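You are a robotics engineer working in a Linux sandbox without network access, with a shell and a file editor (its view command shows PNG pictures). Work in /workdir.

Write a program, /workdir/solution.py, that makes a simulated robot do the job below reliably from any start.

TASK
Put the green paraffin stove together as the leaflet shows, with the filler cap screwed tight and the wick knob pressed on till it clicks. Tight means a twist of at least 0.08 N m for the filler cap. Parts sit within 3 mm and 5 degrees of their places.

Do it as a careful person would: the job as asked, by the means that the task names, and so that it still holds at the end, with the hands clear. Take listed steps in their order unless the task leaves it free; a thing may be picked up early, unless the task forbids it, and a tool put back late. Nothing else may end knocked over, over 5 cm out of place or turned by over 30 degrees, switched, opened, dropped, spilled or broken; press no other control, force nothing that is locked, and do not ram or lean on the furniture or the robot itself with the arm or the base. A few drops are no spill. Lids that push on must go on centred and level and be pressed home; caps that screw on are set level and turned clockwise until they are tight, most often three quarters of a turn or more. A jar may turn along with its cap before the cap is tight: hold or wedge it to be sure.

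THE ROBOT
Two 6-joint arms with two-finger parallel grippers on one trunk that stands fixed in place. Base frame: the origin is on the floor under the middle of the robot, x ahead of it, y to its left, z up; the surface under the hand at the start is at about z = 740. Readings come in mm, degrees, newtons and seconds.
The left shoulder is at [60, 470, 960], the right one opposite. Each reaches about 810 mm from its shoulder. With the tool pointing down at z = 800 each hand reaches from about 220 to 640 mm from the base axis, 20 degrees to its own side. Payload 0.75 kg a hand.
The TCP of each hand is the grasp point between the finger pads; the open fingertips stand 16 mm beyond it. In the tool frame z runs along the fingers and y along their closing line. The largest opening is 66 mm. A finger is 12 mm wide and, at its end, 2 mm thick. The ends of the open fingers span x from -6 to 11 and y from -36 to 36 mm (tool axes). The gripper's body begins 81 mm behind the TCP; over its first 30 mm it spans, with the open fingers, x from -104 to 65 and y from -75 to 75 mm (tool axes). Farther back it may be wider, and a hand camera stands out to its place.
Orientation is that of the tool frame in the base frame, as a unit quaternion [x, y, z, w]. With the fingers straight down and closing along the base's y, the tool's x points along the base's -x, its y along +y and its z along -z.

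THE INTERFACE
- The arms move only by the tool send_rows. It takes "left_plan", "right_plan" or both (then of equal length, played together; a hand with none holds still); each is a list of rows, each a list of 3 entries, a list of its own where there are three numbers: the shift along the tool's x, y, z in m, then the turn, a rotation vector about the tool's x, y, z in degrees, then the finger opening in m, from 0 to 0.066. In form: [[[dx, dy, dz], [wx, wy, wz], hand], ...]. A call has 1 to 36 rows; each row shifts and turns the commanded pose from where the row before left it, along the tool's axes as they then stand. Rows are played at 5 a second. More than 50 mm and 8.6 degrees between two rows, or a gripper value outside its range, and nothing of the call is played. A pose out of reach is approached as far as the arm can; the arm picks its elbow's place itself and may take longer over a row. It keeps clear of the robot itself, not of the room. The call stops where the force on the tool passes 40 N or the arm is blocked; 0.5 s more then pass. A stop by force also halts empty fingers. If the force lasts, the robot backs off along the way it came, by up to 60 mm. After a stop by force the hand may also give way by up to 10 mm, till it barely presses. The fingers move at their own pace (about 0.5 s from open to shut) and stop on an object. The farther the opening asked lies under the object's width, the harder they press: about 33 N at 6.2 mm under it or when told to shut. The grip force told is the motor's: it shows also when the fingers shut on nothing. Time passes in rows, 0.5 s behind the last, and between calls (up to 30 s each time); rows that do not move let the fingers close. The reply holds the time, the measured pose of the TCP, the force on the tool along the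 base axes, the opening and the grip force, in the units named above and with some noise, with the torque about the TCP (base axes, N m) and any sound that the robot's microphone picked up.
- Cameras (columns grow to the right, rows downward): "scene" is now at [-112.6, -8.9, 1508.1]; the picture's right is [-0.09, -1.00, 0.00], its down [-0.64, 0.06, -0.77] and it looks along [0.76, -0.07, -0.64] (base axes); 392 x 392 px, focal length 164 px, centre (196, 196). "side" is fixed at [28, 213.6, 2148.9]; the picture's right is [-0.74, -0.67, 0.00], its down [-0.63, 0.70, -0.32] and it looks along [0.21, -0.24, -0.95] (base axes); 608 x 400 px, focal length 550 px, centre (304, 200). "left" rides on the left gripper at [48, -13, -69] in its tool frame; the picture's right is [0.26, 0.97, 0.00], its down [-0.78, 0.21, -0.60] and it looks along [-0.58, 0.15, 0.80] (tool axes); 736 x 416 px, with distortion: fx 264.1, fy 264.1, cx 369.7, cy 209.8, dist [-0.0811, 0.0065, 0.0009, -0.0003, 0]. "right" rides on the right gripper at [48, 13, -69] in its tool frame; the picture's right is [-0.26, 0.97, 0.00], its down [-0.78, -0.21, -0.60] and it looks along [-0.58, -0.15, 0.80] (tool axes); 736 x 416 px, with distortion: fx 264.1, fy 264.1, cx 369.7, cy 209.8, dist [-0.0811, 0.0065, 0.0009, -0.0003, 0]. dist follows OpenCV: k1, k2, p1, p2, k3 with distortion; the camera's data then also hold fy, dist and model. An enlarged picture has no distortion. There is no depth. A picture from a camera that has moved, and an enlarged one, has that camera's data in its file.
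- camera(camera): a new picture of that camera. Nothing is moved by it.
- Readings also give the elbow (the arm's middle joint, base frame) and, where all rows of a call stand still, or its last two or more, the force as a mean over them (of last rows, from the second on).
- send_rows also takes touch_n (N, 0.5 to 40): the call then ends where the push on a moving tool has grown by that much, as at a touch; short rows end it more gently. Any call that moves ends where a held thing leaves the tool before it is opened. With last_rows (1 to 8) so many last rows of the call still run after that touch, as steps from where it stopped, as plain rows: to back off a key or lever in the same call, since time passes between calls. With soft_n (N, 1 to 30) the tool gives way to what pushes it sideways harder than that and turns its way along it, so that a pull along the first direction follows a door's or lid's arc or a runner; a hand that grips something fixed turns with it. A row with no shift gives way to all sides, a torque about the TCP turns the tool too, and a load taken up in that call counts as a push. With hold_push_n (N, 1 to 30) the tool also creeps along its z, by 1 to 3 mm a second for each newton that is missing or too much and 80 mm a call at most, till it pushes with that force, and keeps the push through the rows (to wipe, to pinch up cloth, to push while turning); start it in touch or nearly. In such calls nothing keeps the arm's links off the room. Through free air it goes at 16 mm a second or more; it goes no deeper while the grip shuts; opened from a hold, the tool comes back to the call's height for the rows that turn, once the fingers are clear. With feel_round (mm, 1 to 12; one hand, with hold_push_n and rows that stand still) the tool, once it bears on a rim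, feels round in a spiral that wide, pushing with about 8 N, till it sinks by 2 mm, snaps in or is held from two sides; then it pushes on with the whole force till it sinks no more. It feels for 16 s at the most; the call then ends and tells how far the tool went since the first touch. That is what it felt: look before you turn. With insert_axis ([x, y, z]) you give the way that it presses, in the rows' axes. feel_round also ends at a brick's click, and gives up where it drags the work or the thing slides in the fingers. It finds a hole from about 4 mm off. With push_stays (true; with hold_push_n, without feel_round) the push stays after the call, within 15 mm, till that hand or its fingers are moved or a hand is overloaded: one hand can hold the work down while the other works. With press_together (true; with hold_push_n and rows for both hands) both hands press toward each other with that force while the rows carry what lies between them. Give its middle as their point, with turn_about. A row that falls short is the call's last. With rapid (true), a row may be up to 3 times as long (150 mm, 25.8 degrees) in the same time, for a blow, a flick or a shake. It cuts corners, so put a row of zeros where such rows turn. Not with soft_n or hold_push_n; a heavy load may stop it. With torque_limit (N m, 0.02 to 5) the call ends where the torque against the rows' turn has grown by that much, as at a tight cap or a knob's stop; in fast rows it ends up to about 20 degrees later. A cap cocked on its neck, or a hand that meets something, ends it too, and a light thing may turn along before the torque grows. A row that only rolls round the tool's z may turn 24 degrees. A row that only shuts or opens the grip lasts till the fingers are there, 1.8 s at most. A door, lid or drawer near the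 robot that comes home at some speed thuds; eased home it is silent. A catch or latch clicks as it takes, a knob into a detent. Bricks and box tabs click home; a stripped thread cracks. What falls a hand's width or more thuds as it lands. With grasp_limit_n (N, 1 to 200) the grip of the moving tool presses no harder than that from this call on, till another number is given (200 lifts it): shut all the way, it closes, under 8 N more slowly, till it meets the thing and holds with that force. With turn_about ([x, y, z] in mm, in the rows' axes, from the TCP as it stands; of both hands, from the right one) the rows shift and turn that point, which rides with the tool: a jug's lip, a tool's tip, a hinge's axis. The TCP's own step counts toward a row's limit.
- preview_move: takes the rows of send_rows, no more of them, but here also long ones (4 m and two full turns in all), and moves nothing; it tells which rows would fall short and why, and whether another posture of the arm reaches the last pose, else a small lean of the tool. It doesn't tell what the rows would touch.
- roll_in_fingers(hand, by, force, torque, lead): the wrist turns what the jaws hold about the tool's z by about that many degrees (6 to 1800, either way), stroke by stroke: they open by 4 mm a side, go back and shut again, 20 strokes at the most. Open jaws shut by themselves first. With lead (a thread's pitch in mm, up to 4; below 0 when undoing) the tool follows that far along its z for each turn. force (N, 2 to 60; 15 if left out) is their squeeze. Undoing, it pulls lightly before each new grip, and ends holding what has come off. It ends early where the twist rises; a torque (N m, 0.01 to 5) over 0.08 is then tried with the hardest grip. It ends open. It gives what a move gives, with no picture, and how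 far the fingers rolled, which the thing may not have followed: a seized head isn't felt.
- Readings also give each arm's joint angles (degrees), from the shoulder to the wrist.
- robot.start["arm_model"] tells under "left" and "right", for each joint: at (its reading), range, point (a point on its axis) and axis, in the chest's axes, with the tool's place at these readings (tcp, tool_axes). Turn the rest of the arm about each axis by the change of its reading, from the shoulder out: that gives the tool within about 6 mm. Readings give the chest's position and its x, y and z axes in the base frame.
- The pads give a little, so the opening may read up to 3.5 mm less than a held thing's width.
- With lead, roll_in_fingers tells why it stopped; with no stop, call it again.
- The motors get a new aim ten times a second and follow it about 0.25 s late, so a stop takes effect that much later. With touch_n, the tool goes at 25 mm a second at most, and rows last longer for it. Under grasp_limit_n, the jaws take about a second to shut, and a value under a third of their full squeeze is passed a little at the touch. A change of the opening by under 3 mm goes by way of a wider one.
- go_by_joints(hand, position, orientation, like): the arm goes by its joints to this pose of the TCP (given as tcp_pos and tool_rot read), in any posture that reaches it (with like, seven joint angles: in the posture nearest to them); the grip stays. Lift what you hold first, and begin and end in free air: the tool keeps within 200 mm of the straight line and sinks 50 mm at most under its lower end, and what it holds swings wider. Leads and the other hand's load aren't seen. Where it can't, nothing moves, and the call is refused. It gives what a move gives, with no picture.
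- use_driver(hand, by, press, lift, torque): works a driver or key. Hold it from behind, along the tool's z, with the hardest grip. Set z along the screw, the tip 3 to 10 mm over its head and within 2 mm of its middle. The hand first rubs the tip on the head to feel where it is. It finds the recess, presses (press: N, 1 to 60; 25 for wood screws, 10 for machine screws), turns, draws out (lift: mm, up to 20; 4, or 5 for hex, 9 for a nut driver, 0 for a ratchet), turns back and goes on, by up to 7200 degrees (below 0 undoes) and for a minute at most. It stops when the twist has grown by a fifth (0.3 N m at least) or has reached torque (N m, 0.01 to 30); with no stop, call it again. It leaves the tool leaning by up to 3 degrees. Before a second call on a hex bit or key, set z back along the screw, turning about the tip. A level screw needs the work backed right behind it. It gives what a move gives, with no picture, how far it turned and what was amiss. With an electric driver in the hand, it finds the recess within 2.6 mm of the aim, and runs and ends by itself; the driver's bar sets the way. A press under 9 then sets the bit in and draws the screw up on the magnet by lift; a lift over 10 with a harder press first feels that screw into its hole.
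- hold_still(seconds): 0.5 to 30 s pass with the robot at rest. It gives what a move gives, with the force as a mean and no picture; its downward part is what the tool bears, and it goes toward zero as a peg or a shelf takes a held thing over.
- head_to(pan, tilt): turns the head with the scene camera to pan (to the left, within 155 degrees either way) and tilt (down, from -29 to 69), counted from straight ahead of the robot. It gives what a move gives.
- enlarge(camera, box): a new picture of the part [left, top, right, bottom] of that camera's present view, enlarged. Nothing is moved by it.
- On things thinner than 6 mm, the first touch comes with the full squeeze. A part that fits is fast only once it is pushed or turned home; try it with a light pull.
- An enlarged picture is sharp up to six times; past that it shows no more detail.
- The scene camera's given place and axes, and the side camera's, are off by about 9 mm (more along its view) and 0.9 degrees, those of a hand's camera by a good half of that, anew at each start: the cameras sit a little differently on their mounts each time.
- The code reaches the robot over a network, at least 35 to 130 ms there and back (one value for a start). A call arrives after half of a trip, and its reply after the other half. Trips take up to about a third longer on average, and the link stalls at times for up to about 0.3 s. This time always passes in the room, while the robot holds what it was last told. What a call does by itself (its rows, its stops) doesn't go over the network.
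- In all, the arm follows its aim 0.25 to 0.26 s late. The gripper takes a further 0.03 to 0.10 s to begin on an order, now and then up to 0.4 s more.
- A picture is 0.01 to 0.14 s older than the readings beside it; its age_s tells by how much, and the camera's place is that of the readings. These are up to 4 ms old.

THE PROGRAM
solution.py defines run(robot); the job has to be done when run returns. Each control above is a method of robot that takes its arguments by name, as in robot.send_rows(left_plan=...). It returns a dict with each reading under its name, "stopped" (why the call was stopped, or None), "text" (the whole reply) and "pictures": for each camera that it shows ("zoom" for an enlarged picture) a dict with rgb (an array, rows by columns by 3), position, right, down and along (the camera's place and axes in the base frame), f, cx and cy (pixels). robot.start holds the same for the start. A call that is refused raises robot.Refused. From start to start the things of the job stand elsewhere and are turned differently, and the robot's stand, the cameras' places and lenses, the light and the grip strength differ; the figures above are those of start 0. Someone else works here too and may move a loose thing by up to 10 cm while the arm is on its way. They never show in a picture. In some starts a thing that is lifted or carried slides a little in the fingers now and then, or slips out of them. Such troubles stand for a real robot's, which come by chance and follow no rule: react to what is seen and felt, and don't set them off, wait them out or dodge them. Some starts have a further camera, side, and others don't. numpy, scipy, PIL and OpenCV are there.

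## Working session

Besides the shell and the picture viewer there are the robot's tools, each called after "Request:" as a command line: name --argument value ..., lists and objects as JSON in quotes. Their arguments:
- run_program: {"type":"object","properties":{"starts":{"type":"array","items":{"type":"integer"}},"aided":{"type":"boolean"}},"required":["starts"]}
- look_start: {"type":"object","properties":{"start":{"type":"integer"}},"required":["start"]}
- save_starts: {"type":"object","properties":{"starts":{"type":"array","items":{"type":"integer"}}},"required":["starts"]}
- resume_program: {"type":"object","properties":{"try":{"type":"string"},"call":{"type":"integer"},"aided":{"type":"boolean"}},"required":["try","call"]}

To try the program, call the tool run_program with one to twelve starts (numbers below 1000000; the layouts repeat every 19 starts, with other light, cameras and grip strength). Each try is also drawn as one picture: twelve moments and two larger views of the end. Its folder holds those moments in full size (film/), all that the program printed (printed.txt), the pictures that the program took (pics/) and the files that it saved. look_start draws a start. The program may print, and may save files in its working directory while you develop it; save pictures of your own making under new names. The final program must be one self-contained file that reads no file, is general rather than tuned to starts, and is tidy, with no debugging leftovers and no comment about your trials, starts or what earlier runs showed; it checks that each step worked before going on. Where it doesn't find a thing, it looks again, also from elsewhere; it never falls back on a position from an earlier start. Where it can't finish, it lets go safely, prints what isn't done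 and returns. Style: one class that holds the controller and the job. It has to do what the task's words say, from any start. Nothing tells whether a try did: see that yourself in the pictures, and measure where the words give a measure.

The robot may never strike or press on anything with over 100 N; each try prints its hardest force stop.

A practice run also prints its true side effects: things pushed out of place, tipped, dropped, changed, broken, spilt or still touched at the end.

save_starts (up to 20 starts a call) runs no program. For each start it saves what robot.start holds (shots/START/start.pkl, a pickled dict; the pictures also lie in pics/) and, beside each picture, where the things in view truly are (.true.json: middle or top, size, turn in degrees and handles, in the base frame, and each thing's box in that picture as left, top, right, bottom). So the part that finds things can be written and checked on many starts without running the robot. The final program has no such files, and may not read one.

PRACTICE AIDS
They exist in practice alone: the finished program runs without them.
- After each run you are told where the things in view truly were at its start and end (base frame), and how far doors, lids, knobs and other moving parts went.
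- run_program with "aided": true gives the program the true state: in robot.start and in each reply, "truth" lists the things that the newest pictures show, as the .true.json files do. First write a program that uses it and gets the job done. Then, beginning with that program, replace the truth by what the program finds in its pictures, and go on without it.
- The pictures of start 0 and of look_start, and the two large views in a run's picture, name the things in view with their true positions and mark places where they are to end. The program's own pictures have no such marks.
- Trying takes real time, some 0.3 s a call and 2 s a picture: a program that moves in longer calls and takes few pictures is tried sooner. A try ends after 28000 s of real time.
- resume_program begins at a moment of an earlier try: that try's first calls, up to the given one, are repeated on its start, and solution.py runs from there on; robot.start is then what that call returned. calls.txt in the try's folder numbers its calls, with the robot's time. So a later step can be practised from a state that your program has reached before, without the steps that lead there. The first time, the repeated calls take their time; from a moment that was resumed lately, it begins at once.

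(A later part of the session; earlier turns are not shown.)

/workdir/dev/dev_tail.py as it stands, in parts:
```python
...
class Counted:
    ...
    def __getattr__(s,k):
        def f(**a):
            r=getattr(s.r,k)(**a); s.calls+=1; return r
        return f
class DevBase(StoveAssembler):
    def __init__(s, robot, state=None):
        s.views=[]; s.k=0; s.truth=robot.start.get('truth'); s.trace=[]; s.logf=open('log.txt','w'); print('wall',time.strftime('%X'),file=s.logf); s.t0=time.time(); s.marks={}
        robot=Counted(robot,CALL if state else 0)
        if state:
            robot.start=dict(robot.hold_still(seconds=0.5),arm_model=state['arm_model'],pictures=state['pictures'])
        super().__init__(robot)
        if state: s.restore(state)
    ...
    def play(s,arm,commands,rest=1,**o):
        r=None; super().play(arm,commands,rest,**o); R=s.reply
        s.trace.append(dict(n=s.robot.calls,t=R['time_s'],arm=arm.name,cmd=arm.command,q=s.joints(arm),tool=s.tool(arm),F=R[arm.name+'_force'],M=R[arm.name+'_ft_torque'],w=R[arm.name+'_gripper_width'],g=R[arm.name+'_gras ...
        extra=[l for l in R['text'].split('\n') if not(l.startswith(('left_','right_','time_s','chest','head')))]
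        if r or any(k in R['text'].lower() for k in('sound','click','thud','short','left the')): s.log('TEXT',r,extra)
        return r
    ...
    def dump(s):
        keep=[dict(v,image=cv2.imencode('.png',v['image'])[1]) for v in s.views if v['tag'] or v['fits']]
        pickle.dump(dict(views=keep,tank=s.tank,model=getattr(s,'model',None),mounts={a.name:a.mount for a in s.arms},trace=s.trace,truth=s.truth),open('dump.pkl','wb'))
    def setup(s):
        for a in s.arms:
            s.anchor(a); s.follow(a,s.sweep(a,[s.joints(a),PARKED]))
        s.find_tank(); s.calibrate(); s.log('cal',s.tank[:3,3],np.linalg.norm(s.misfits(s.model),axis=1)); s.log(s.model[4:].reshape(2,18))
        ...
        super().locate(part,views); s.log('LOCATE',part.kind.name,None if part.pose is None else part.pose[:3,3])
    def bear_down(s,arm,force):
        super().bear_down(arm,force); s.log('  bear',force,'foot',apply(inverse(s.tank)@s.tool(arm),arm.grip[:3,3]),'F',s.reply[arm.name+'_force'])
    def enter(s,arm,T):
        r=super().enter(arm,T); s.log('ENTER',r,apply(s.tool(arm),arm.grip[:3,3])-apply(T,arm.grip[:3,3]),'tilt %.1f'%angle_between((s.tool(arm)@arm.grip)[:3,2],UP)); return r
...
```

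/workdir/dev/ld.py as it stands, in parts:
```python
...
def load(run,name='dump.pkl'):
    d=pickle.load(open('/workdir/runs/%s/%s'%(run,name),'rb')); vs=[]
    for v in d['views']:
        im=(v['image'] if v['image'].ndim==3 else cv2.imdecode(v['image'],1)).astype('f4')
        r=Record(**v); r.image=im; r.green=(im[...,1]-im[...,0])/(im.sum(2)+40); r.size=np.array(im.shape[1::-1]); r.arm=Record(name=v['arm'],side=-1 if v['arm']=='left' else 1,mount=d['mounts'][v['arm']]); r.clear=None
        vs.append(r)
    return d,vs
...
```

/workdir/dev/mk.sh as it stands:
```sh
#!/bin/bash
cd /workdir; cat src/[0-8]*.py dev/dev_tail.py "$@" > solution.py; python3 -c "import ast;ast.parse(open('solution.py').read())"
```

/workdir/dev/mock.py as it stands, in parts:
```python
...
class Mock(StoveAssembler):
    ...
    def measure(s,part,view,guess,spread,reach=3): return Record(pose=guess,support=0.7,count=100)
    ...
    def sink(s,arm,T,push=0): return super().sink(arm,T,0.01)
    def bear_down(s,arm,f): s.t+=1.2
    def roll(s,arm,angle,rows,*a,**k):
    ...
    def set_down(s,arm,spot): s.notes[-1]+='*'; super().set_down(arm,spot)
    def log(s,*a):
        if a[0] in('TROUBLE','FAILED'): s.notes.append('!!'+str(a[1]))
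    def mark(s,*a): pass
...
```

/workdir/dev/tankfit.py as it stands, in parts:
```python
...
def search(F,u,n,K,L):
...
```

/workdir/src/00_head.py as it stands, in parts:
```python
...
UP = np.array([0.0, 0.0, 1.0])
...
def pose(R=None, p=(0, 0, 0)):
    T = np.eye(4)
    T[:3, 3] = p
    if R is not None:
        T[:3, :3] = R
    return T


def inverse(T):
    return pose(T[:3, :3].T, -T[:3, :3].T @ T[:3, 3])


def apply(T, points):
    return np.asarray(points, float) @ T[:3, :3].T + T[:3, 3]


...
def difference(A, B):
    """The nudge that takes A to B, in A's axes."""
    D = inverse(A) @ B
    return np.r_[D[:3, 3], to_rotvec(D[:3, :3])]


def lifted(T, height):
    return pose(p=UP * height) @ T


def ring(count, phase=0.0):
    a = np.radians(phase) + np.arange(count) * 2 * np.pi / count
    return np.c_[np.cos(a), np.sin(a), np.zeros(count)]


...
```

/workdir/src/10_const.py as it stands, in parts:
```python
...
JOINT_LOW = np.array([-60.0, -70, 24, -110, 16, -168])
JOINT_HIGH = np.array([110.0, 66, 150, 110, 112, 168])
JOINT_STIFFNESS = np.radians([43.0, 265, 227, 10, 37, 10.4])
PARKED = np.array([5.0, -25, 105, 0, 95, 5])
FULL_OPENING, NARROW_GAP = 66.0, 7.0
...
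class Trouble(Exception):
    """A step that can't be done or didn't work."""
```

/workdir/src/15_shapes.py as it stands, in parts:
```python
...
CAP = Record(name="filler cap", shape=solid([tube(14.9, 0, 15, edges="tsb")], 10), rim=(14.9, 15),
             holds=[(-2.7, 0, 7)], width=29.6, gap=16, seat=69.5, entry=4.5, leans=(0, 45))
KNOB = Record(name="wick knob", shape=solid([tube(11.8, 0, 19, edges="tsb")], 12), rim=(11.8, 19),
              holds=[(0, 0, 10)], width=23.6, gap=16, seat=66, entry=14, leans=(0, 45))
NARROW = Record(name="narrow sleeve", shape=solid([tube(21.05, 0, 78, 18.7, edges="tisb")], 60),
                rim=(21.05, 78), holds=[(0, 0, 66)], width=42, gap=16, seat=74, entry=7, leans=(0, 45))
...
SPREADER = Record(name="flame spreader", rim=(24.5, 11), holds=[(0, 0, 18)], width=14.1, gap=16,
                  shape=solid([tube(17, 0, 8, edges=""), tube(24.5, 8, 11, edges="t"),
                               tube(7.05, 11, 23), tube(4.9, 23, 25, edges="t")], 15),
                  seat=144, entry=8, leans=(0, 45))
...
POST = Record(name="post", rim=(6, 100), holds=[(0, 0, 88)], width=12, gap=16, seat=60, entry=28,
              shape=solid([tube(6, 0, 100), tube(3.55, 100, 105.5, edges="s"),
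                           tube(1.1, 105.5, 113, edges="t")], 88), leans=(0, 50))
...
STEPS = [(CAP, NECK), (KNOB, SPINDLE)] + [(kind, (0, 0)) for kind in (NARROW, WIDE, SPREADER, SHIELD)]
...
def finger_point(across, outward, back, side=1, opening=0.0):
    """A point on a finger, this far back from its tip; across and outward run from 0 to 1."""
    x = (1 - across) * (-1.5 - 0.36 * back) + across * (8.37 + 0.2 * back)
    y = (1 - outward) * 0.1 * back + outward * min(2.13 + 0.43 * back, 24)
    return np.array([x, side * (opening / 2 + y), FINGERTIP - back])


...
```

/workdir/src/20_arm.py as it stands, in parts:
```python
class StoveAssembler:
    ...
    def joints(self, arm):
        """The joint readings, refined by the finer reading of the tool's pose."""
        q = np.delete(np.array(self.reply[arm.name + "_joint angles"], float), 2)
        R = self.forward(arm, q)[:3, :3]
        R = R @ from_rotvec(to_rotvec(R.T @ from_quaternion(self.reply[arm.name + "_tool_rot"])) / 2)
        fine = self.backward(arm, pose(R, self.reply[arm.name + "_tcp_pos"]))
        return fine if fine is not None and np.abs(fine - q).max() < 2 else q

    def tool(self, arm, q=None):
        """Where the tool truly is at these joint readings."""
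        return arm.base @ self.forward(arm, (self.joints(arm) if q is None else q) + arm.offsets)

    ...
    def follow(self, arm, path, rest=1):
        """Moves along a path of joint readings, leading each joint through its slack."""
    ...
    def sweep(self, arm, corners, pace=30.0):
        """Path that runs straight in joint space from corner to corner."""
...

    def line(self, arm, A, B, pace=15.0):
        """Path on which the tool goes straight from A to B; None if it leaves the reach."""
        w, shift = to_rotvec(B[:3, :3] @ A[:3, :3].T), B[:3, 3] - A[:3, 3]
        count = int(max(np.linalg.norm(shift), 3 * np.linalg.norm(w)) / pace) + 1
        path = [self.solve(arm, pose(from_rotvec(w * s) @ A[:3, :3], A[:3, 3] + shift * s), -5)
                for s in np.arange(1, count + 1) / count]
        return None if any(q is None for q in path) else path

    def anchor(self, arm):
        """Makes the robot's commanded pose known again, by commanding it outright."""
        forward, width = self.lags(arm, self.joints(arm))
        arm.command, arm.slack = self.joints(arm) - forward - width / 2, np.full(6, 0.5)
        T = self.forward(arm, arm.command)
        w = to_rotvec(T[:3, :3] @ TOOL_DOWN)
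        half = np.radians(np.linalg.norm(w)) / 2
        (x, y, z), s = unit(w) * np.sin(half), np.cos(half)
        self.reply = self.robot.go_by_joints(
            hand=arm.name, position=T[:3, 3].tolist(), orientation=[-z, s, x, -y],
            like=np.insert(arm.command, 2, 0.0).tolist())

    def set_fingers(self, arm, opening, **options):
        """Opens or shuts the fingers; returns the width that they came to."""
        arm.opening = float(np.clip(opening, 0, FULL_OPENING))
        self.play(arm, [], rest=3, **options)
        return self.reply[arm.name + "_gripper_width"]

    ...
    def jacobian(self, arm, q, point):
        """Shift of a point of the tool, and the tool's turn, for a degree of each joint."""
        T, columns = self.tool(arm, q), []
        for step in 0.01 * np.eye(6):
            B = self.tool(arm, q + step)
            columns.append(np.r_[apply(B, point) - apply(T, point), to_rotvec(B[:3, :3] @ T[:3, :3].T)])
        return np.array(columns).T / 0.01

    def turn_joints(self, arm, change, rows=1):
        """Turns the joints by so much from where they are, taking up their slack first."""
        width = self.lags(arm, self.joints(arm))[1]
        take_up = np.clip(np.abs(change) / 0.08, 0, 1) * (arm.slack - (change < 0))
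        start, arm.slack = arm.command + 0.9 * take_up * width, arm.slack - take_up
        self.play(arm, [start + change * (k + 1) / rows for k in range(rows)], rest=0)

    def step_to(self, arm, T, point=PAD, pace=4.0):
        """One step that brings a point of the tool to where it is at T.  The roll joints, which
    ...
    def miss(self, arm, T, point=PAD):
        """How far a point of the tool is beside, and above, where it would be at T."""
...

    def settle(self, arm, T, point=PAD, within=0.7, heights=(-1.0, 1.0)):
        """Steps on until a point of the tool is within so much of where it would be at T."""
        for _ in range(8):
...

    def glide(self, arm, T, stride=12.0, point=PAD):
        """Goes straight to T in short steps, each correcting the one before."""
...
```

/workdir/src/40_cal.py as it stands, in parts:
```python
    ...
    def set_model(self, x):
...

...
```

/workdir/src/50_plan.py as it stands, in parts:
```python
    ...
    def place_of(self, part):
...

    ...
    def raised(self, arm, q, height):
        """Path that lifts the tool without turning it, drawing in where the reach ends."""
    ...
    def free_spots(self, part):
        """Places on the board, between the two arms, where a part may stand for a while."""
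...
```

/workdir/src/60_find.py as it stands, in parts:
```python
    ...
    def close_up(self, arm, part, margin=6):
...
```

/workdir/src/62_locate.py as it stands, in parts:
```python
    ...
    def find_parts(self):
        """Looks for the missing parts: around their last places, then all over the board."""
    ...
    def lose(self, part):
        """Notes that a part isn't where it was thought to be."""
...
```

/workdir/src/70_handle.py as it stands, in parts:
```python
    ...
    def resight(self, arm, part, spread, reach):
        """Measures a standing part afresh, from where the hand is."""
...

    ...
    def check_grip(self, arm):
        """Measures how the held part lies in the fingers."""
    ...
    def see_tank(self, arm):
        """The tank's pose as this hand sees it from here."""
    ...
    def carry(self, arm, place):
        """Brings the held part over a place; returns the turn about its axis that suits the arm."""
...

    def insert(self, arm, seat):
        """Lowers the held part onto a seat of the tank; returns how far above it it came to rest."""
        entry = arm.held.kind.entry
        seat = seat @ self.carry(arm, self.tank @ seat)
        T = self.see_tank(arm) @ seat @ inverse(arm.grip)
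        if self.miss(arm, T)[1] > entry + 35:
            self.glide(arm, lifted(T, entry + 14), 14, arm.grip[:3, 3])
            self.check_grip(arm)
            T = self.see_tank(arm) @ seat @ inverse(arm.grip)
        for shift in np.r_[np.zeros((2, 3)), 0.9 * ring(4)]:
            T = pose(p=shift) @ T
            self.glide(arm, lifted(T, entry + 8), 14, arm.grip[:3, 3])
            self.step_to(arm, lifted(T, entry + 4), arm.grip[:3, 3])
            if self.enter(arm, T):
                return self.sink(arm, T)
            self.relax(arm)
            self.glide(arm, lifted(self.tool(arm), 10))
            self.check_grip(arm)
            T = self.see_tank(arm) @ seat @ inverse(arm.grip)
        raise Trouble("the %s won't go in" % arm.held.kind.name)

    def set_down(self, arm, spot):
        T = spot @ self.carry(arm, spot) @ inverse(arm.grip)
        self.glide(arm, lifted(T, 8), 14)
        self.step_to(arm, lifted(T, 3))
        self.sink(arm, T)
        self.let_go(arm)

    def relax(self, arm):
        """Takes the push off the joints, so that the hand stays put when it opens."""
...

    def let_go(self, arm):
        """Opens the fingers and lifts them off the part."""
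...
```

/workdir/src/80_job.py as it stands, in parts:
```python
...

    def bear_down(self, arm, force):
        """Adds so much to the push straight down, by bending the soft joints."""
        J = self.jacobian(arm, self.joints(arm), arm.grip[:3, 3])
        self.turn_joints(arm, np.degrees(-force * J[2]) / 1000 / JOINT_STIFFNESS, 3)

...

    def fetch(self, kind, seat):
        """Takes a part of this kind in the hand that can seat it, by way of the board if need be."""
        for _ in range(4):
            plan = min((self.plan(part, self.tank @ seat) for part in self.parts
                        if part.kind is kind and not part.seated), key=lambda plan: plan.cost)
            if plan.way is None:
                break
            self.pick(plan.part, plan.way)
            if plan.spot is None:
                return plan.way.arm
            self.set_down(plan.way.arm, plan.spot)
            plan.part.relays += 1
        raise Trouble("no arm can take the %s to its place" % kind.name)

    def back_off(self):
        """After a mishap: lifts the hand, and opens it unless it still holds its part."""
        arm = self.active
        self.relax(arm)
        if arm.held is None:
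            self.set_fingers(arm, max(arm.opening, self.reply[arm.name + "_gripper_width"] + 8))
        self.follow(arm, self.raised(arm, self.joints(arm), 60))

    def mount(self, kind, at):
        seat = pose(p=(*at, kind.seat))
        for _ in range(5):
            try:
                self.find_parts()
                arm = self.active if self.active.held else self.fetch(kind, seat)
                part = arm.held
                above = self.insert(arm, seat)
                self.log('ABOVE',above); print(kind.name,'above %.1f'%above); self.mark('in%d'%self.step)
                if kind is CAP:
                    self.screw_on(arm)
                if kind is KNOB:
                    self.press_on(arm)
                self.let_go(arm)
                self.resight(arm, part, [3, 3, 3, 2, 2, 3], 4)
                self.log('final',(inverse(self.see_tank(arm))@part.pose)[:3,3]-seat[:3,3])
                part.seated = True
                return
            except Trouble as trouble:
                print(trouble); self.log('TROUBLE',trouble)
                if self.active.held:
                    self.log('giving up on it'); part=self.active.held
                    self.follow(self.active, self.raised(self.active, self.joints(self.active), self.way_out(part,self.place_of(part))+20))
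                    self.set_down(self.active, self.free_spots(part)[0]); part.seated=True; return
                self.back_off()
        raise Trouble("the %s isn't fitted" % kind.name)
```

```bash
cd /workdir; sed -n 250,275p runs/016_start0/calls.txt | cut -c1-260; grep -il 'click\|sound\|thud' runs/*/*.txt; python3 - <<'E'
import pickle
d=pickle.load(open('/workdir/runs/016_start0/dump.pkl','rb'))
for t in d['truth']: print(t)
E
```

```text
250 416.7 s send_rows
251 417.5 s send_rows
252 418.2 s send_rows
253 419.1 s send_rows
254 419.8 s send_rows
255 420.6 s send_rows
256 421.3 s send_rows
257 422.2 s send_rows
258 423.2 s send_rows
259 424.1 s send_rows
260 425.3 s send_rows
261 426.4 s send_rows
262 427.6 s send_rows
263 428.7 s send_rows
264 429.9 s send_rows
265 431.0 s send_rows
266 432.2 s send_rows
267 433.3 s send_rows
268 434.4 s send_rows
269 435.1 s go_by_joints
270 436.9 s send_rows
271 437.7 s go_by_joints
272 440.3 s send_rows
273 441.6 s send_rows
274 445.9 s send_rows
275 450.7 s send_rows
{'name': 'narrow burner sleeve', 'centre': [353.0, 226.0, 791.0], 'size': [42.0, 42.0, 78.0], 'yaw': -135.0, 'tilt': 0, 'foot_top_z': [752.0, 830.0]}
{'name': 'wide burner sleeve', 'centre': [344.0, 310.0, 789.0], 'size': [60.0, 60.0, 74.0], 'yaw': -172.0, 'tilt': 0, 'foot_top_z': [752.0, 826.0]}
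{'name': 'flame spreader', 'centre': [573.0, -147.0, 764.0], 'size': [49.0, 49.0, 25.0], 'yaw': -104.0, 'tilt': 0, 'foot_top_z': [752.0, 777.0]}
{'name': 'heat shield', 'centre': [557.0, -292.0, 791.0], 'size': [97.0, 97.0, 78.0], 'yaw': 112.0, 'tilt': 0, 'foot_top_z': [752.0, 830.0]}
{'name': 'stove post', 'centre': [330.0, -345.0, 808.0], 'size': [12.0, 12.0, 113.0], 'yaw': -90.0, 'tilt': 0, 'foot_top_z': [752.0, 865.0]}
{'name': 'stove post', 'centre': [385.0, -345.0, 808.0], 'size': [12.0, 12.0, 113.0], 'yaw': -90.0, 'tilt': 0, 'foot_top_z': [752.0, 865.0]}
{'name': 'stove post', 'centre': [440.0, -345.0, 808.0], 'size': [12.0, 12.0, 113.0], 'yaw': -90.0, 'tilt': 0, 'foot_top_z': [752.0, 865.0]}
{'name': 'pot support', 'centre': [527.0, 206.0, 763.0], 'size': [176.0, 173.0, 23.0], 'yaw': 7.0, 'tilt': 0, 'foot_top_z': [752.0, 775.0]}
{'name': 'filler cap', 'centre': [282.0, -330.0, 759.0], 'size': [30.0, 30.0, 15.0], 'yaw': -73.0, 'tilt': 0, 'foot_top_z': [752.0, 767.0]}
{'name': 'wick knob', 'centre': [392.0, -376.0, 761.0], 'size': [24.0, 24.0, 19.0], 'yaw': 85.0, 'tilt': 0, 'foot_top_z': [752.0, 771.0]}
{'name': 'stove tank', 'centre': [425.0, -30.0, 796.0], 'size': [210.0, 210.0, 88.0], 'yaw': -90.0, 'tilt': 0, 'foot_top_z': [752.0, 840.0]}
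{'name': 'stove work board', 'centre': [445.0, -30.0, 756.0], 'size': [720.0, 340.0, 32.0], 'yaw': -90.0, 'tilt': 0, 'foot_top_z': [740.0, 772.0]}
```

```bash
cd /workdir; for r in 016_start12 016_start7 016_start9; do echo == $r; grep -v 'step miss\|  roll' runs/$r/log.txt | sed -n '/MARK part1/,/MARK part2/p' | cut -c1-200; done; python3 - <<'E'
import pickle
st=pickle.load(open('/workdir/shots/0/start.pkl','rb'))
print(st.keys()); print(st['text'][:1500])
E
```

```text
== 016_start12
[239 404] MARK part1 real 1310
[239 404] PICK wick knob right (0, 0, 10) 15 264 at [ 437.49 -255.07  751.89]
[242 415] fit KNOB pic 242 sup 0.64/73 d [-0.65  1.74  0.61 -0.09 -0.   -0.  ] tilt 0.1
[249 422] fit KNOB pic 249 sup 0.60/72 d [ 0.15  0.37 -0.32 -0.03  0.02 -0.  ] tilt 0.1
[261 433] fit KNOB pic 261 sup 0.57/64 d [ 0.08 -0.55  1.11 -0.12  0.06 -0.  ] tilt 0.5
[261 433] picked width 23.0 33.1 grip [ 3.56  0.13 23.07]
[261 433] MARK held1 real 1391
[264 443] fit KNOB pic 264 sup 0.56/64 d [ 0.    0.09 -0.    0.01  0.05 -0.  ] tilt 0.3
[265 443] fit TANK pic 265 sup 0.83/338 d [-0.78  0.3  -0.19 -0.02  0.05  0.03] tilt 0.1
[279 454] ENTER True [-0.13 -0.07 11.91] tilt 0.3
[280 456] SINK from [-0.13 -0.07 11.91] to [-0.    0.25 11.53] F [-0.7, 0.5, 8.6]
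[280 456] ABOVE 11.527658782432468
[280 456] MARK in1 real 1470
[281 457]   bear 4 foot [ 39.61 -73.02  70.01] F [0.9, 2.1, 4.1]
[282 458]   bear 4 foot [ 39.53 -74.43  66.57] F [-3.8, -1.8, 3.9]
[283 459]   bear 4 foot [ 39.61 -74.47  66.46] F [12.2, 12.2, 12.6]
[284 461]   bear 4 foot [ 39.5  -74.66  66.45] F [21.8, 21.3, 15.1]
[285 462]   bear 4 foot [ 39.07 -75.47  66.02] F [17.3, 17.5, 14.7]
[287 464] TROUBLE the right arm was stopped: stopped in row 3 (right hand): the held thing left the tool; the commanded pose is now the measured one
[287 464] giving up on it
[288 466] RELAY [341.92 -86.14 751.91]
[289 471] FAILED the wick knob isn't in the fingers
[289 471] MARK part2 real 1528
== 016_start7
== 016_start9
dict_keys(['stopped', 'text', 'time_s', 'left_tcp_pos', 'left_tool_rot', 'left_force', 'left_ft_torque', 'left_gripper_width', 'left_grasp_force', 'left_joint angles', 'left_elbow', 'right_tcp_pos', 'right_tool_rot', 'right_force', 'right_ft_torque', 'right_gripper_width', 'right_grasp_force', 'right_joint angles', 'right_elbow', 'chest position', 'chest axes', 'head pan, tilt', 'pictures', 'arm_model'])
time_s: 0.0
left_tcp_pos: [352.0, 37.5, 1009.3]
left_tool_rot: [0.001, 1.0, 0.006, -0.005]
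left_force: [0.5, -0.4, -0.4]
left_ft_torque: [0.01, 0.03, -0.02]
left_gripper_width: 65.9
left_grasp_force: 0.1
left_joint angles: [55.9, 37.0, 0.0, 44.2, 0.1, 99.6, 55.8]
left_elbow: [188.0, 281.0, 1164.1]
right_tcp_pos: [355.1, -313.4, 1032.2]
right_tool_rot: [-0.001, 1.0, -0.003, -0.003]
right_force: [-0.3, -0.5, -0.1]
right_ft_torque: [0.01, 0.01, -0.03]
right_gripper_width: 65.9
right_grasp_force: 0.0
right_joint angles: [28.0, -4.2, 0.0, 100.2, -0.1, 84.5, 27.8]
right_elbow: [93.0, -452.0, 1264.1]
chest position: [0.1, -0.1, 960.0]
chest axes: [[1.0, 0.0, 0.0], [0.0, 1.0, 0.0], [0.0, 0.0, 1.0]]
head pan, tilt: [-5.3, 40.0]
```

```bash
cd /workdir; python3 - <<'E'
import re
p='src/70_handle.py'; s=open(p).read()
old=s[s.index("    def insert(self, arm, seat):"):s.index("    def set_down(self, arm, spot):")]
new='''    def see_seat(self, arm, seat):
        """The tool pose that puts the held part on its seat, going by a new picture."""
        place = self.see_tank(arm) @ seat
        if arm.held.kind is SPREADER:
            sleeve = next(part for part in self.parts if part.kind is NARROW)
            fit = self.measure(sleeve, self.close_up(arm, sleeve), sleeve.pose, [1.2, 1.2, 0.8, 0.3, 0.3, 1], 2)
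            if fit.support > 0.4:
                place[:2, 3] = apply(fit.pose, UP * NARROW.rim[1])[:2]
        return place @ inverse(arm.grip)

    def insert(self, arm, seat):
        """Lowers the held part onto a seat of the tank; returns how far above it it came to rest."""
        entry = arm.held.kind.entry
        seat = seat @ self.carry(arm, self.tank @ seat)
        T = self.see_seat(arm, seat)
        if self.miss(arm, T)[1] > entry + 35:
            self.glide(arm, lifted(T, entry + 14), 14, arm.grip[:3, 3])
            self.check_grip(arm)
            T = self.see_seat(arm, seat)
        for shift in np.r_[np.zeros((2, 3)), 0.9 * ring(4)]:
            T = pose(p=shift) @ T
            self.glide(arm, lifted(T, entry + 8), 14, arm.grip[:3, 3])
            self.step_to(arm, lifted(T, entry + 4), arm.grip[:3, 3])
            if self.enter(arm, T):
                return self.sink(arm, T)
            self.relax(arm)
            self.glide(arm, lifted(self.tool(arm), 10))
            self.check_grip(arm)
            T = self.see_seat(arm, seat)
        raise Trouble("the %s won't go in" % arm.held.kind.name)

'''
s=s.replace(old,new); open(p,'w').write(s)

p='src/80_job.py'; s=open(p).read()
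old=s[s.index("    def bear_down("):s.index("    def fetch(")]
new='''    def bear_down(self, arm, force, point):
        """Adds so much to the push straight down at a point, by bending the soft joints."""
        J = self.jacobian(arm, self.joints(arm), point)
        self.turn_joints(arm, np.degrees(-force * J[2]) / 1000 / JOINT_STIFFNESS, 3)

    def press_on(self, arm, part):
        """Presses the knob with the shut fingertips, harder and harder, till it clicks."""
        R = self.tool(arm)[:3, :3]
        ends = np.array([finger_point(across, 0, 0) for across in (0, 1)])
        tip = np.average(ends, axis=0, weights=np.exp(-(ends @ R[2])))
        T = pose(R, apply(part.pose, UP * KNOB.rim[1]) - R @ tip)
        self.set_fingers(arm, 0)
        self.glide(arm, lifted(T, 6), 12, tip)
        self.settle(arm, lifted(T, 3), tip, 1.5, (-1.5, 2))
        self.step_to(arm, lifted(T, -1), tip)
        clicked = False
        for _ in range(9):
            self.bear_down(arm, 4, tip)
            if "click" in self.reply["text"].lower():
                clicked = True
                break
        self.relax(arm)
        self.glide(arm, lifted(self.tool(arm), 20), 10)
        self.follow(arm, self.raised(arm, self.joints(arm), 20))
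        self.set_fingers(arm, FULL_OPENING)
        self.log('clicked',clicked)

    def roll(self, arm, angle, pace, **options):
        """Turns the hand clockwise about its own axis; returns the twist that resists, in N m."""
        self.turn_joints(arm, np.r_[np.zeros(5), arm.side * angle], int(abs(angle) / pace) + 1, **options)
        return arm.side * (arm.command - self.joints(arm))[5] * JOINT_STIFFNESS[5]

    def stroke(self, arm, angle, pace):
        """Turns the held cap; True if it got tight on the way."""
        goal = min(arm.side * self.joints(arm)[5] + angle, JOINT_HIGH[5])
        while goal - arm.side * self.joints(arm)[5] > 8:
            try:
                twist = self.roll(arm, min(goal - arm.side * self.joints(arm)[5], 110), pace, torque_limit=self.LIMIT)
            except Trouble as t:
                twist = 1
            self.log('  roll q6 %.1f'%self.joints(arm)[5],'twist %.3f'%twist,'M',self.reply[arm.name+'_ft_torque'],'w',self.reply[arm.name+'_gripper_width'],self.reply[arm.name+'_grasp_force'],'foot',apply(inverse(self.tank)@self.tool(arm),arm.grip[:3,3]))
            if twist > 0.15:
                twists=[]
                for _ in range(5):
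                    twists.append(self.roll(arm, 1, 0.5))
                    self.log('    probe q6 %.1f'%self.joints(arm)[5],'twist %.3f'%twists[-1],'M',self.reply[arm.name+'_ft_torque'],'w',self.reply[arm.name+'_gripper_width'],'foot',apply(inverse(self.tank)@self.tool(arm),arm.grip[:3,3]))
                if np.mean(twists[-2:]) > 0.17:
                    return True
        return False

    def screw_on(self, arm):
        """Turns the held cap clockwise till it is tight."""
        part, axis = arm.held, np.array([0, 0, 21.5])
        for _ in range(6):
            self.set_fingers(arm, 0, grasp_limit_n=self.GRIP)
            self.bear_down(arm, 3, axis)
            to_go = 180 * (apply(inverse(self.tank), self.place_of(part)[:3, 3])[2] - 63.3)
            self.log('to go',to_go)
            tight = self.stroke(arm, to_go - 250, 20) or self.stroke(arm, 360, 5)
            self.relax(arm)
            self.set_fingers(arm, CAP.width + 10, grasp_limit_n=200)
            if tight:
                return
            part.pose, arm.held = self.place_of(part), None
            self.roll(arm, JOINT_LOW[5] + 4 - arm.side * self.joints(arm)[5], 22)
            self.resight(arm, part, [2.5, 2.5, 3, 0.5, 0.5, 1], 4)
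            self.log('cap at',(inverse(self.tank)@part.pose)[:3,3])
            T = self.tool(arm)
            T = pose(p=part.pose[:3, 3] - apply(T, axis)) @ T
            self.settle(arm, T, axis, 1.0, (-1, 1.5))
            arm.grip, arm.held = inverse(self.tool(arm)) @ part.pose, part
        self.log('NOT TIGHT')

'''
s=s.replace(old,new)
old=s[s.index("    def back_off("):]
new='''    def back_off(self):
        """After a mishap: lifts the hand, and opens it unless it still holds its part."""
        arm = self.active
        self.relax(arm)
        if arm.held is not None:
            try:
                self.check_grip(arm)
            except Trouble:
                self.lose(arm.held)
                arm.held = None
        if arm.held is None:
            self.set_fingers(arm, max(arm.opening, self.reply[arm.name + "_gripper_width"] + 8))
        self.follow(arm, self.raised(arm, self.joints(arm), 60))

    def mount(self, kind, at):
        seat = pose(p=(*at, kind.seat))
        for attempt in range(3):
            try:
                self.find_parts()
                arm = self.active if self.active.held else self.fetch(kind, seat)
                part = arm.held
                above = self.insert(arm, seat)
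                self.log('ABOVE',above); print(kind.name,'above %.1f'%above); self.mark('in%d'%self.step)
                if kind is CAP:
                    self.screw_on(arm)
                self.let_go(arm)
                part.seated = True
                self.resight(arm, part, [3, 3, 3, 2, 2, 3], 4)
                self.log('final',difference(self.see_tank(arm)@seat,part.pose))
                if kind is KNOB:
                    self.press_on(arm, part)
                    self.resight(arm, part, [3, 3, 3, 2, 2, 3], 4)
                    self.log('final',difference(self.see_tank(arm)@seat,part.pose))
                return
            except Trouble as trouble:
                print(trouble); self.log('TROUBLE',trouble)
                self.back_off()
                if 'part' in locals() and part.seated:
                    if part.pose is None: part.pose=self.tank@seat
                    return
                if self.active.held and attempt:
                    self.log('giving up on it'); part=self.active.held
                    self.set_down(self.active, self.free_spots(part)[0]); part.seated=True; return
        raise Trouble("the %s isn't fitted" % kind.name)
'''
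s=s.replace(old,new); open(p,'w').write(s)

p='src/20_arm.py'; s=open(p).read()
s=s.replace("def turn_joints(self, arm, change, rows=1):","def turn_joints(self, arm, change, rows=1, **options):").replace("for k in range(rows)], rest=0)","for k in range(rows)], rest=0, **options)")
old=s[s.index("    def line(self"):s.index("    def anchor(")]
s=s.replace(old,'')
open(p,'w').write(s)

p='dev/dev_tail.py'; s=open(p).read()
s=s.replace("""            r=getattr(s.r,k)(**a); s.calls+=1; return r
""","""            r=getattr(s.r,k)(**a); s.calls+=1
            extra=[l for l in r['text'].split('\\n') if l.strip() and not l.startswith(('left_','right_','time_s','chest','head pan'))]
            keys=[x for x in r if not x.startswith(('left_','right_','time_s','chest','head pan','stopped','text','pictures','truth'))]
            if (extra or keys) and k not in('enlarge','camera') and hasattr(s,'logf'): print('[%d] TEXT'%s.calls,k,[l[:330] for l in extra],keys,file=s.logf,flush=True)
            return r
""")
s=s.replace("robot=Counted(robot,CALL if state else 0)\n","robot=Counted(robot,CALL if state else 0); robot.logf=s.logf\n")
i=s.index("        extra=[l for l in R['text']"); j=s.index("        return r\n",i)
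s=s[:i]+s[j:]
s=s.replace("""    def bear_down(s,arm,force):
        super().bear_down(arm,force); s.log('  bear',force,'foot',apply(inverse(s.tank)@s.tool(arm),arm.grip[:3,3]),'F',s.reply[arm.name+'_force'])""",
"""    def bear_down(s,arm,force,point):
        super().bear_down(arm,force,point); s.log('  bear',force,'point',apply(inverse(s.tank)@s.tool(arm),point),'F',s.reply[arm.name+'_force'])
    def preset(s,st):
        for a in s.arms:
            s.anchor(a); s.follow(a,s.sweep(a,[s.joints(a),PARKED]))
        s.rough_tank,s.model=st['rough_tank'],st['model']; s.set_model(s.model); s.active=s.arms[1]
        for p,d in zip(s.parts,st['parts']): p.pose=d['pose']
        s.holders=[p.pose for p in s.parts if p.kind is POST and p.pose is not None]""")
open(p,'w').write(s)
E
cat > dev/pre.py <<'E'
# collects calibrated states of earlier runs, keyed by the start's tcp readings, into tmp/presets.py
import pickle,glob,base64,zlib,re
out={}
for f in sorted(glob.glob('/workdir/runs/0[1-9]*/marks.pkl')):
    m=pickle.load(open(f,'rb')); n=int(re.search(r'start(\d+)',f)[1])
    st=(m.get('survey') or m.get('cal') or (0,None))[1]
    if st is None or 'model' not in st or len(st['model'])!=40: continue
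    if n in out and 'survey' not in m: continue
    key=tuple(round(v,1) for a in('left','right') for v in st['pictures'][a]['position'])
    out[n]=dict(key=key,rough_tank=st['rough_tank'],model=st['model'],parts=[dict(pose=p['pose']) for p in st['parts']]); print(n,f,key,sum(p['pose'] is not None for p in st['parts']))
open('/workdir/tmp/presets.py','w').write("import zlib\nPRESETS=pickle.loads(zlib.decompress(base64.b64decode(%r)))\n"%base64.b64encode(zlib.compress(pickle.dumps(out))))
E
python3 dev/pre.py
cat > dev/e6.py <<'E'
def run(robot):
    key=np.array([v for a in('left','right') for v in robot.start['pictures'][a]['position']])
    n=next((n for n,p in PRESETS.items() if np.abs(key-p['key']).max()<0.5),None)
    s=DevBase(robot); s.log('preset',n)
    steps,s.GRIP,s.LIMIT={0:([0,1,5],16,0.1),12:([0,1,2],22,0.15),3:([2,3,4,5],0,0),9:([6,7,8,9],0,0)}.get(n,(range(10),16,0.1))
    try:
        if n is None: s.setup(); s.mark('cal')
        else: s.preset(PRESETS[n])
        s.find_parts(); s.mark('survey')
        s.drawing=1; s.verbose=1
        for s.step in steps:
            s.mark('part%d'%s.step)
            try: s.mount(*STEPS[s.step])
            except Trouble as t: print('FAILED',t); s.log('FAILED',t)
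    except Exception: print(traceback.format_exc()[-700:]); s.log(traceback.format_exc())
    s.dump()
E
sed -i 's/def bear_down(s,arm,f): s.t+=1.2/def bear_down(s,arm,f,p): s.t+=1.2\n    GRIP=LIMIT=1/' dev/mock.py
dev/mk.sh tmp/presets.py dev/e6.py; (python3 dev/mock.py 0 1 2 3 4 7 9 > tmp/m1.txt 2>&1 &  python3 dev/mock.py 10 12 13 15 16 18 > tmp/m2.txt 2>&1; wait); cat tmp/m1.txt tmp/m2.txt
```

```text
3 /workdir/runs/010_start3/marks.pkl (np.float64(293.5), np.float64(81.9), np.float64(1058.2), np.float64(309.4), np.float64(-205.5), np.float64(1122.5)) 10
3 /workdir/runs/014_start3/marks.pkl (np.float64(293.5), np.float64(81.9), np.float64(1058.2), np.float64(309.4), np.float64(-205.5), np.float64(1122.5)) 10
0 /workdir/runs/016_start0/marks.pkl (np.float64(304.8), np.float64(24.2), np.float64(1078.4), np.float64(307.8), np.float64(-300.6), np.float64(1102.0)) 10
12 /workdir/runs/016_start12/marks.pkl (np.float64(239.9), np.float64(27.1), np.float64(1111.4), np.float64(335.0), np.float64(-274.4), np.float64(1127.8)) 10
7 /workdir/runs/016_start7/marks.pkl (np.float64(285.1), np.float64(109.1), np.float64(1058.1), np.float64(272.8), np.float64(-137.5), np.float64(1105.9)) 0
9 /workdir/runs/016_start9/marks.pkl (np.float64(327.7), np.float64(288.4), np.float64(1085.3), np.float64(297.0), np.float64(-69.0), np.float64(1059.0)) 0
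0 [425. -30.] 542s 385calls 84pics cpu7 cap:r0/12 knob:r15/12 narr:l15/5 wide:l20/9 spre:r10/4 shie:r0/3 post:r20/6 post:r15/5 post:r0/3 supp:l20/6
1 [425.  20.] 548s 380calls 82pics cpu9 cap:r10/11* cap:r0/3 knob:r0/4 narr:l5/4 wide:l10/4 spre:r15/5 shie:r20/5 post:r25/9 post:r25/10 post:r0/3 supp:l0/3
2 [475. 170.] 625s 434calls 90pics cpu17 cap:l0/5 knob:r20/11* knob:l5/5 narr:l0/3 wide:l15/5 spre:l20/5 shie:r25/7* shie:l0/3 post:l30/10 post:r0/3* post:l0/3 post:r35/13 supp:l0/3
3 [425.  70.] 614s 432calls 90pics cpu10 cap:r0/3* cap:l0/4 knob:r10/6 narr:l10/4 wide:l0/3 spre:r25/10 shie:r30/7 post:r35/12 post:r35/12 post:r10/4 supp:l0/4
4 [425. 120.] 646s 456calls 92pics cpu21 cap:r25/8* cap:l0/5 knob:r20/11 narr:l0/3 wide:l0/3 spre:l20/7 shie:l20/5 post:r0/3* post:l0/3 post:r0/3* post:l0/3 post:r20/5 supp:l0/3
7 [525. 170.] 746s 515calls 102pics cpu24 cap:l10/4* cap:l0/3 knob:r30/13* knob:l20/7 narr:l20/5 wide:l5/4 spre:r15/13* spre:l15/5 shie:r45/22* shie:l35/18 post:l40/11 post:r0/3* post:l0/3 post:r0/4* post:l0/3 supp:l0/3
9 [475. 270.] 524s 378calls 82pics cpu9 cap:l15/11* cap:l0/3 knob:l0/3 narr:l5/4 wide:l0/3 spre:l10/7 shie:l30/8 post:l10/4 post:l20/6 post:l25/6 supp:l0/3
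10 [525.  20.] 631s 435calls 88pics cpu16 cap:r35/10* cap:l0/6 knob:r20/8 narr:l20/5 wide:l30/11 spre:r30/11 shie:r35/9 post:r45/17 post:r0/3* post:l5/4 post:r15/5 supp:l25/10
12 [475.  20.] 532s 373calls 80pics cpu7 cap:r0/4 knob:r10/10 narr:l15/5 wide:l20/6 spre:l15/5 shie:r25/6 post:r35/12 post:r30/11 post:r5/4 supp:l15/7
13 [475. 170.] 679s 459calls 94pics cpu20 cap:r5/9* cap:l0/3 knob:r5/4* knob:l5/4 narr:l15/5 wide:l0/3 spre:r25/6* spre:l0/3 shie:l35/9 post:l30/10 post:r0/3* post:l0/3 post:r35/13 supp:l0/3
15 [475. 120.] 700s 481calls 96pics cpu29 cap:r5/4* cap:l0/4 knob:r30/11 narr:l20/6 wide:l0/3 spre:l10/4 shie:r25/8* shie:l0/4 post:r0/3* post:l15/5 post:r0/3* post:l0/3 post:r25/6 supp:l0/3
16 [475. 120.] 763s 522calls 102pics cpu30 cap:r0/3* cap:l0/3 knob:r30/9 narr:l0/3 wide:l0/3 spre:r25/8* spre:l15/5 shie:r35/9* shie:l0/4 post:r0/3* post:l15/5 post:r0/3* post:l0/3 post:r25/6 supp:l0/3
18 [475. -30.] 504s 357calls 78pics cpu6 cap:r0/3 knob:r5/6 narr:r10/5 wide:l30/11 spre:r15/7 shie:r15/5 post:r25/7 post:r20/6 post:r0/3 supp:l35/14
```

Request:
run_program --starts '[0,12,3,9]' --aided true

```text
start 0: the program ran to its end; ended at 239 s after 205 calls; force stops 1, the hardest at 40 N; side effects: none; picture: runs/017_start0/film.png
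truly, at the start (base frame, mm): narrow burner sleeve middle [353.0, 226.0, 791.0], turned -135.0 degrees; wide burner sleeve middle [344.0, 310.0, 789.0], turned -172.0 degrees; flame spreader middle [573.0, -147.0, 764.0], turned -104.0 degrees; heat shield middle [557.0, -292.0, 791.0], turned 112.0 degrees; stove post middle [330.0, -345.0, 808.0], turned -90.0 degrees; stove post middle [385.0, -345.0, 808.0], turned -90.0 degrees; stove post middle [440.0, -345.0, 808.0], turned -90.0 degrees; pot support middle [527.0, 206.0, 763.0], turned 7.0 degrees; filler cap middle [282.0, -330.0, 759.0], turned -73.0 degrees; wick knob middle [392.0, -376.0, 761.0], turned 85.0 degrees; stove tank middle [425.0, -30.0, 796.0], turned -90.0 degrees; stove work board middle [445.0, -30.0, 756.0], turned -90.0 degrees
truly, at the end (base frame, mm): narrow burner sleeve middle [353.0, 226.0, 791.0], turned -135.0 degrees; wide burner sleeve middle [344.0, 310.0, 789.0], turned -172.0 degrees; flame spreader middle [573.0, -147.0, 764.0], turned -104.0 degrees; heat shield middle [424.0, -32.0, 857.0], turned 146.0 degrees; stove post middle [330.0, -345.0, 808.0], turned -90.0 degrees; stove post middle [385.0, -345.0, 808.0], turned -90.0 degrees; stove post middle [440.0, -345.0, 808.0], turned -90.0 degrees; pot support middle [527.0, 206.0, 763.0], turned 7.0 degrees; filler cap middle [343.0, -31.0, 823.0], turned 143.0 degrees; wick knob middle [466.0, -103.0, 828.0], turned 37.0 degrees; stove tank middle [425.0, -31.0, 796.0], turned -90.0 degrees; stove work board middle [445.0, -30.0, 756.0], turned -90.0 degrees; stove leaflet middle [784.0, -23.0, 873.0], turned -78.0 degrees
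filler cap above -0.3
wick knob above 0.8
the right arm was stopped: stopped in row 3 (right hand): the force on the tool passed its limit at 40 N (the readings are from after the stop); the commanded pose is now the measured one
heat shield above 1.0

start 12: the program ran to its end; ended at 343 s after 280 calls; force stops 1, the hardest at 40 N; side effects: none; picture: runs/017_start12/film.png
truly, at the start (base frame, mm): narrow burner sleeve middle [380.0, 190.0, 791.0], turned 83.0 degrees; wide burner sleeve middle [517.0, 179.0, 789.0], turned -97.0 degrees; flame spreader middle [326.0, 55.0, 764.0], turned 91.0 degrees; heat shield middle [547.0, -159.0, 791.0], turned -172.0 degrees; stove post middle [380.0, -295.0, 808.0], turned -90.0 degrees; stove post middle [435.0, -295.0, 808.0], turned -90.0 degrees; stove post middle [490.0, -295.0, 808.0], turned -90.0 degrees; pot support middle [589.0, 328.0, 763.0], turned 91.0 degrees; filler cap middle [448.0, -154.0, 759.0], turned 106.0 degrees; wick knob middle [435.0, -258.0, 761.0], turned -79.0 degrees; stove tank middle [475.0, 20.0, 796.0], turned -90.0 degrees; stove work board middle [495.0, 20.0, 756.0], turned -90.0 degrees
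truly, at the end (base frame, mm): narrow burner sleeve middle [474.0, 21.0, 865.0], turned 71.0 degrees; wide burner sleeve middle [517.0, 179.0, 789.0], turned -97.0 degrees; flame spreader middle [326.0, 55.0, 764.0], turned 91.0 degrees; heat shield middle [547.0, -159.0, 791.0], turned -172.0 degrees; stove post middle [380.0, -295.0, 808.0], turned -90.0 degrees; stove post middle [435.0, -295.0, 808.0], turned -90.0 degrees; stove post middle [490.0, -295.0, 808.0], turned -90.0 degrees; pot support middle [589.0, 328.0, 763.0], turned 91.0 degrees; filler cap middle [393.0, 22.0, 823.0], turned -122.0 degrees; wick knob middle [515.0, -52.0, 828.0], turned 60.0 degrees; stove tank middle [475.0, 21.0, 796.0], turned -91.0 degrees; stove work board middle [495.0, 20.0, 756.0], turned -90.0 degrees; stove leaflet middle [791.0, 56.0, 873.0], turned -90.0 degrees
truly, parts that move: yellow box inner wall turns from 90 (shut) to 0 (open) degrees: 0 at the start, 0 to 0 on the way, 0 at the end
filler cap above -0.2
wick knob above 1.3
the right arm was stopped: stopped in row 3 (right hand): the force on the tool passed its limit at 40 N (the readings are from after the stop); the commanded pose is now the measured one
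narrow sleeve above -0.2

start 3: the program ran to its end; ended at 212 s after 193 calls; force stops 0; side effects: none; picture: runs/017_start3/film.png
truly, at the start (base frame, mm): narrow burner sleeve middle [570.0, 147.0, 791.0], turned 177.0 degrees; wide burner sleeve middle [307.0, 249.0, 789.0], turned 1.0 degrees; flame spreader middle [429.0, -161.0, 764.0], turned 108.0 degrees; heat shield middle [567.0, -140.0, 791.0], turned 171.0 degrees; stove post middle [330.0, -245.0, 808.0], turned -90.0 degrees; stove post middle [385.0, -245.0, 808.0], turned -90.0 degrees; stove post middle [440.0, -245.0, 808.0], turned -90.0 degrees; pot support middle [509.0, 374.0, 763.0], turned -56.0 degrees; filler cap middle [360.0, -129.0, 759.0], turned 96.0 degrees; wick knob middle [521.0, -236.0, 761.0], turned 94.0 degrees; stove tank middle [425.0, 70.0, 796.0], turned -90.0 degrees; stove work board middle [445.0, 70.0, 756.0], turned -90.0 degrees
truly, at the end (base frame, mm): narrow burner sleeve middle [425.0, 70.0, 865.0], turned 167.0 degrees; wide burner sleeve middle [426.0, 70.0, 863.0], turned 3.0 degrees; flame spreader middle [425.0, 70.0, 908.0], turned -114.0 degrees; heat shield middle [425.0, 70.0, 857.0], turned -171.0 degrees; stove post middle [330.0, -245.0, 808.0], turned -90.0 degrees; stove post middle [385.0, -245.0, 808.0], turned -90.0 degrees; stove post middle [440.0, -245.0, 808.0], turned -90.0 degrees; pot support middle [509.0, 374.0, 763.0], turned -56.0 degrees; filler cap middle [360.0, -129.0, 759.0], turned 96.0 degrees; wick knob middle [521.0, -236.0, 761.0], turned 94.0 degrees; stove tank middle [425.0, 70.0, 796.0], turned -90.0 degrees; stove work board middle [445.0, 70.0, 756.0], turned -90.0 degrees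; stove leaflet middle [773.0, 36.0, 873.0], turned -90.0 degrees
narrow sleeve above 0.1
wide sleeve above 0.6
flame spreader above -0.1
heat shield above 1.4

start 9: the program ran to its end; ended at 291 s after 249 calls; force stops 0; side effects: none; picture: runs/017_start9/film.png
truly, at the start (base frame, mm): narrow burner sleeve middle [624.0, 293.0, 791.0], turned -159.0 degrees; wide burner sleeve middle [380.0, 487.0, 789.0], turned 125.0 degrees; flame spreader middle [329.0, -66.0, 764.0], turned -84.0 degrees; heat shield middle [594.0, 40.0, 791.0], turned 178.0 degrees; stove post middle [380.0, -45.0, 808.0], turned -90.0 degrees; stove post middle [435.0, -45.0, 808.0], turned -90.0 degrees; stove post middle [490.0, -45.0, 808.0], turned -90.0 degrees; pot support middle [562.0, 568.0, 763.0], turned 26.0 degrees; filler cap middle [624.0, 219.0, 759.0], turned 110.0 degrees; wick knob middle [330.0, 105.0, 761.0], turned 39.0 degrees; stove tank middle [475.0, 270.0, 796.0], turned -90.0 degrees; stove work board middle [495.0, 270.0, 756.0], turned -90.0 degrees
truly, at the end (base frame, mm): narrow burner sleeve middle [624.0, 293.0, 791.0], turned -159.0 degrees; wide burner sleeve middle [380.0, 487.0, 789.0], turned 125.0 degrees; flame spreader middle [329.0, -66.0, 764.0], turned -84.0 degrees; heat shield middle [594.0, 40.0, 791.0], turned 178.0 degrees; stove post middle [547.0, 270.0, 868.0], turned -60.0 degrees; stove post middle [439.0, 332.0, 868.0], turned -54.0 degrees; stove post middle [439.0, 208.0, 868.0], turned -71.0 degrees; pot support middle [381.0, 66.0, 775.0], turned -90.0 degrees; filler cap middle [624.0, 219.0, 759.0], turned 110.0 degrees; wick knob middle [331.0, 102.0, 763.0], turned 39.0 degrees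; stove tank middle [475.0, 270.0, 796.0], turned -90.0 degrees; stove work board middle [495.0, 270.0, 756.0], turned -90.0 degrees; stove leaflet middle [830.0, 248.0, 873.0], turned -85.0 degrees
post above 0.3
post above -0.5
post above -0.3
the tank isn't where it was seen
the tank isn't where it was seen
```

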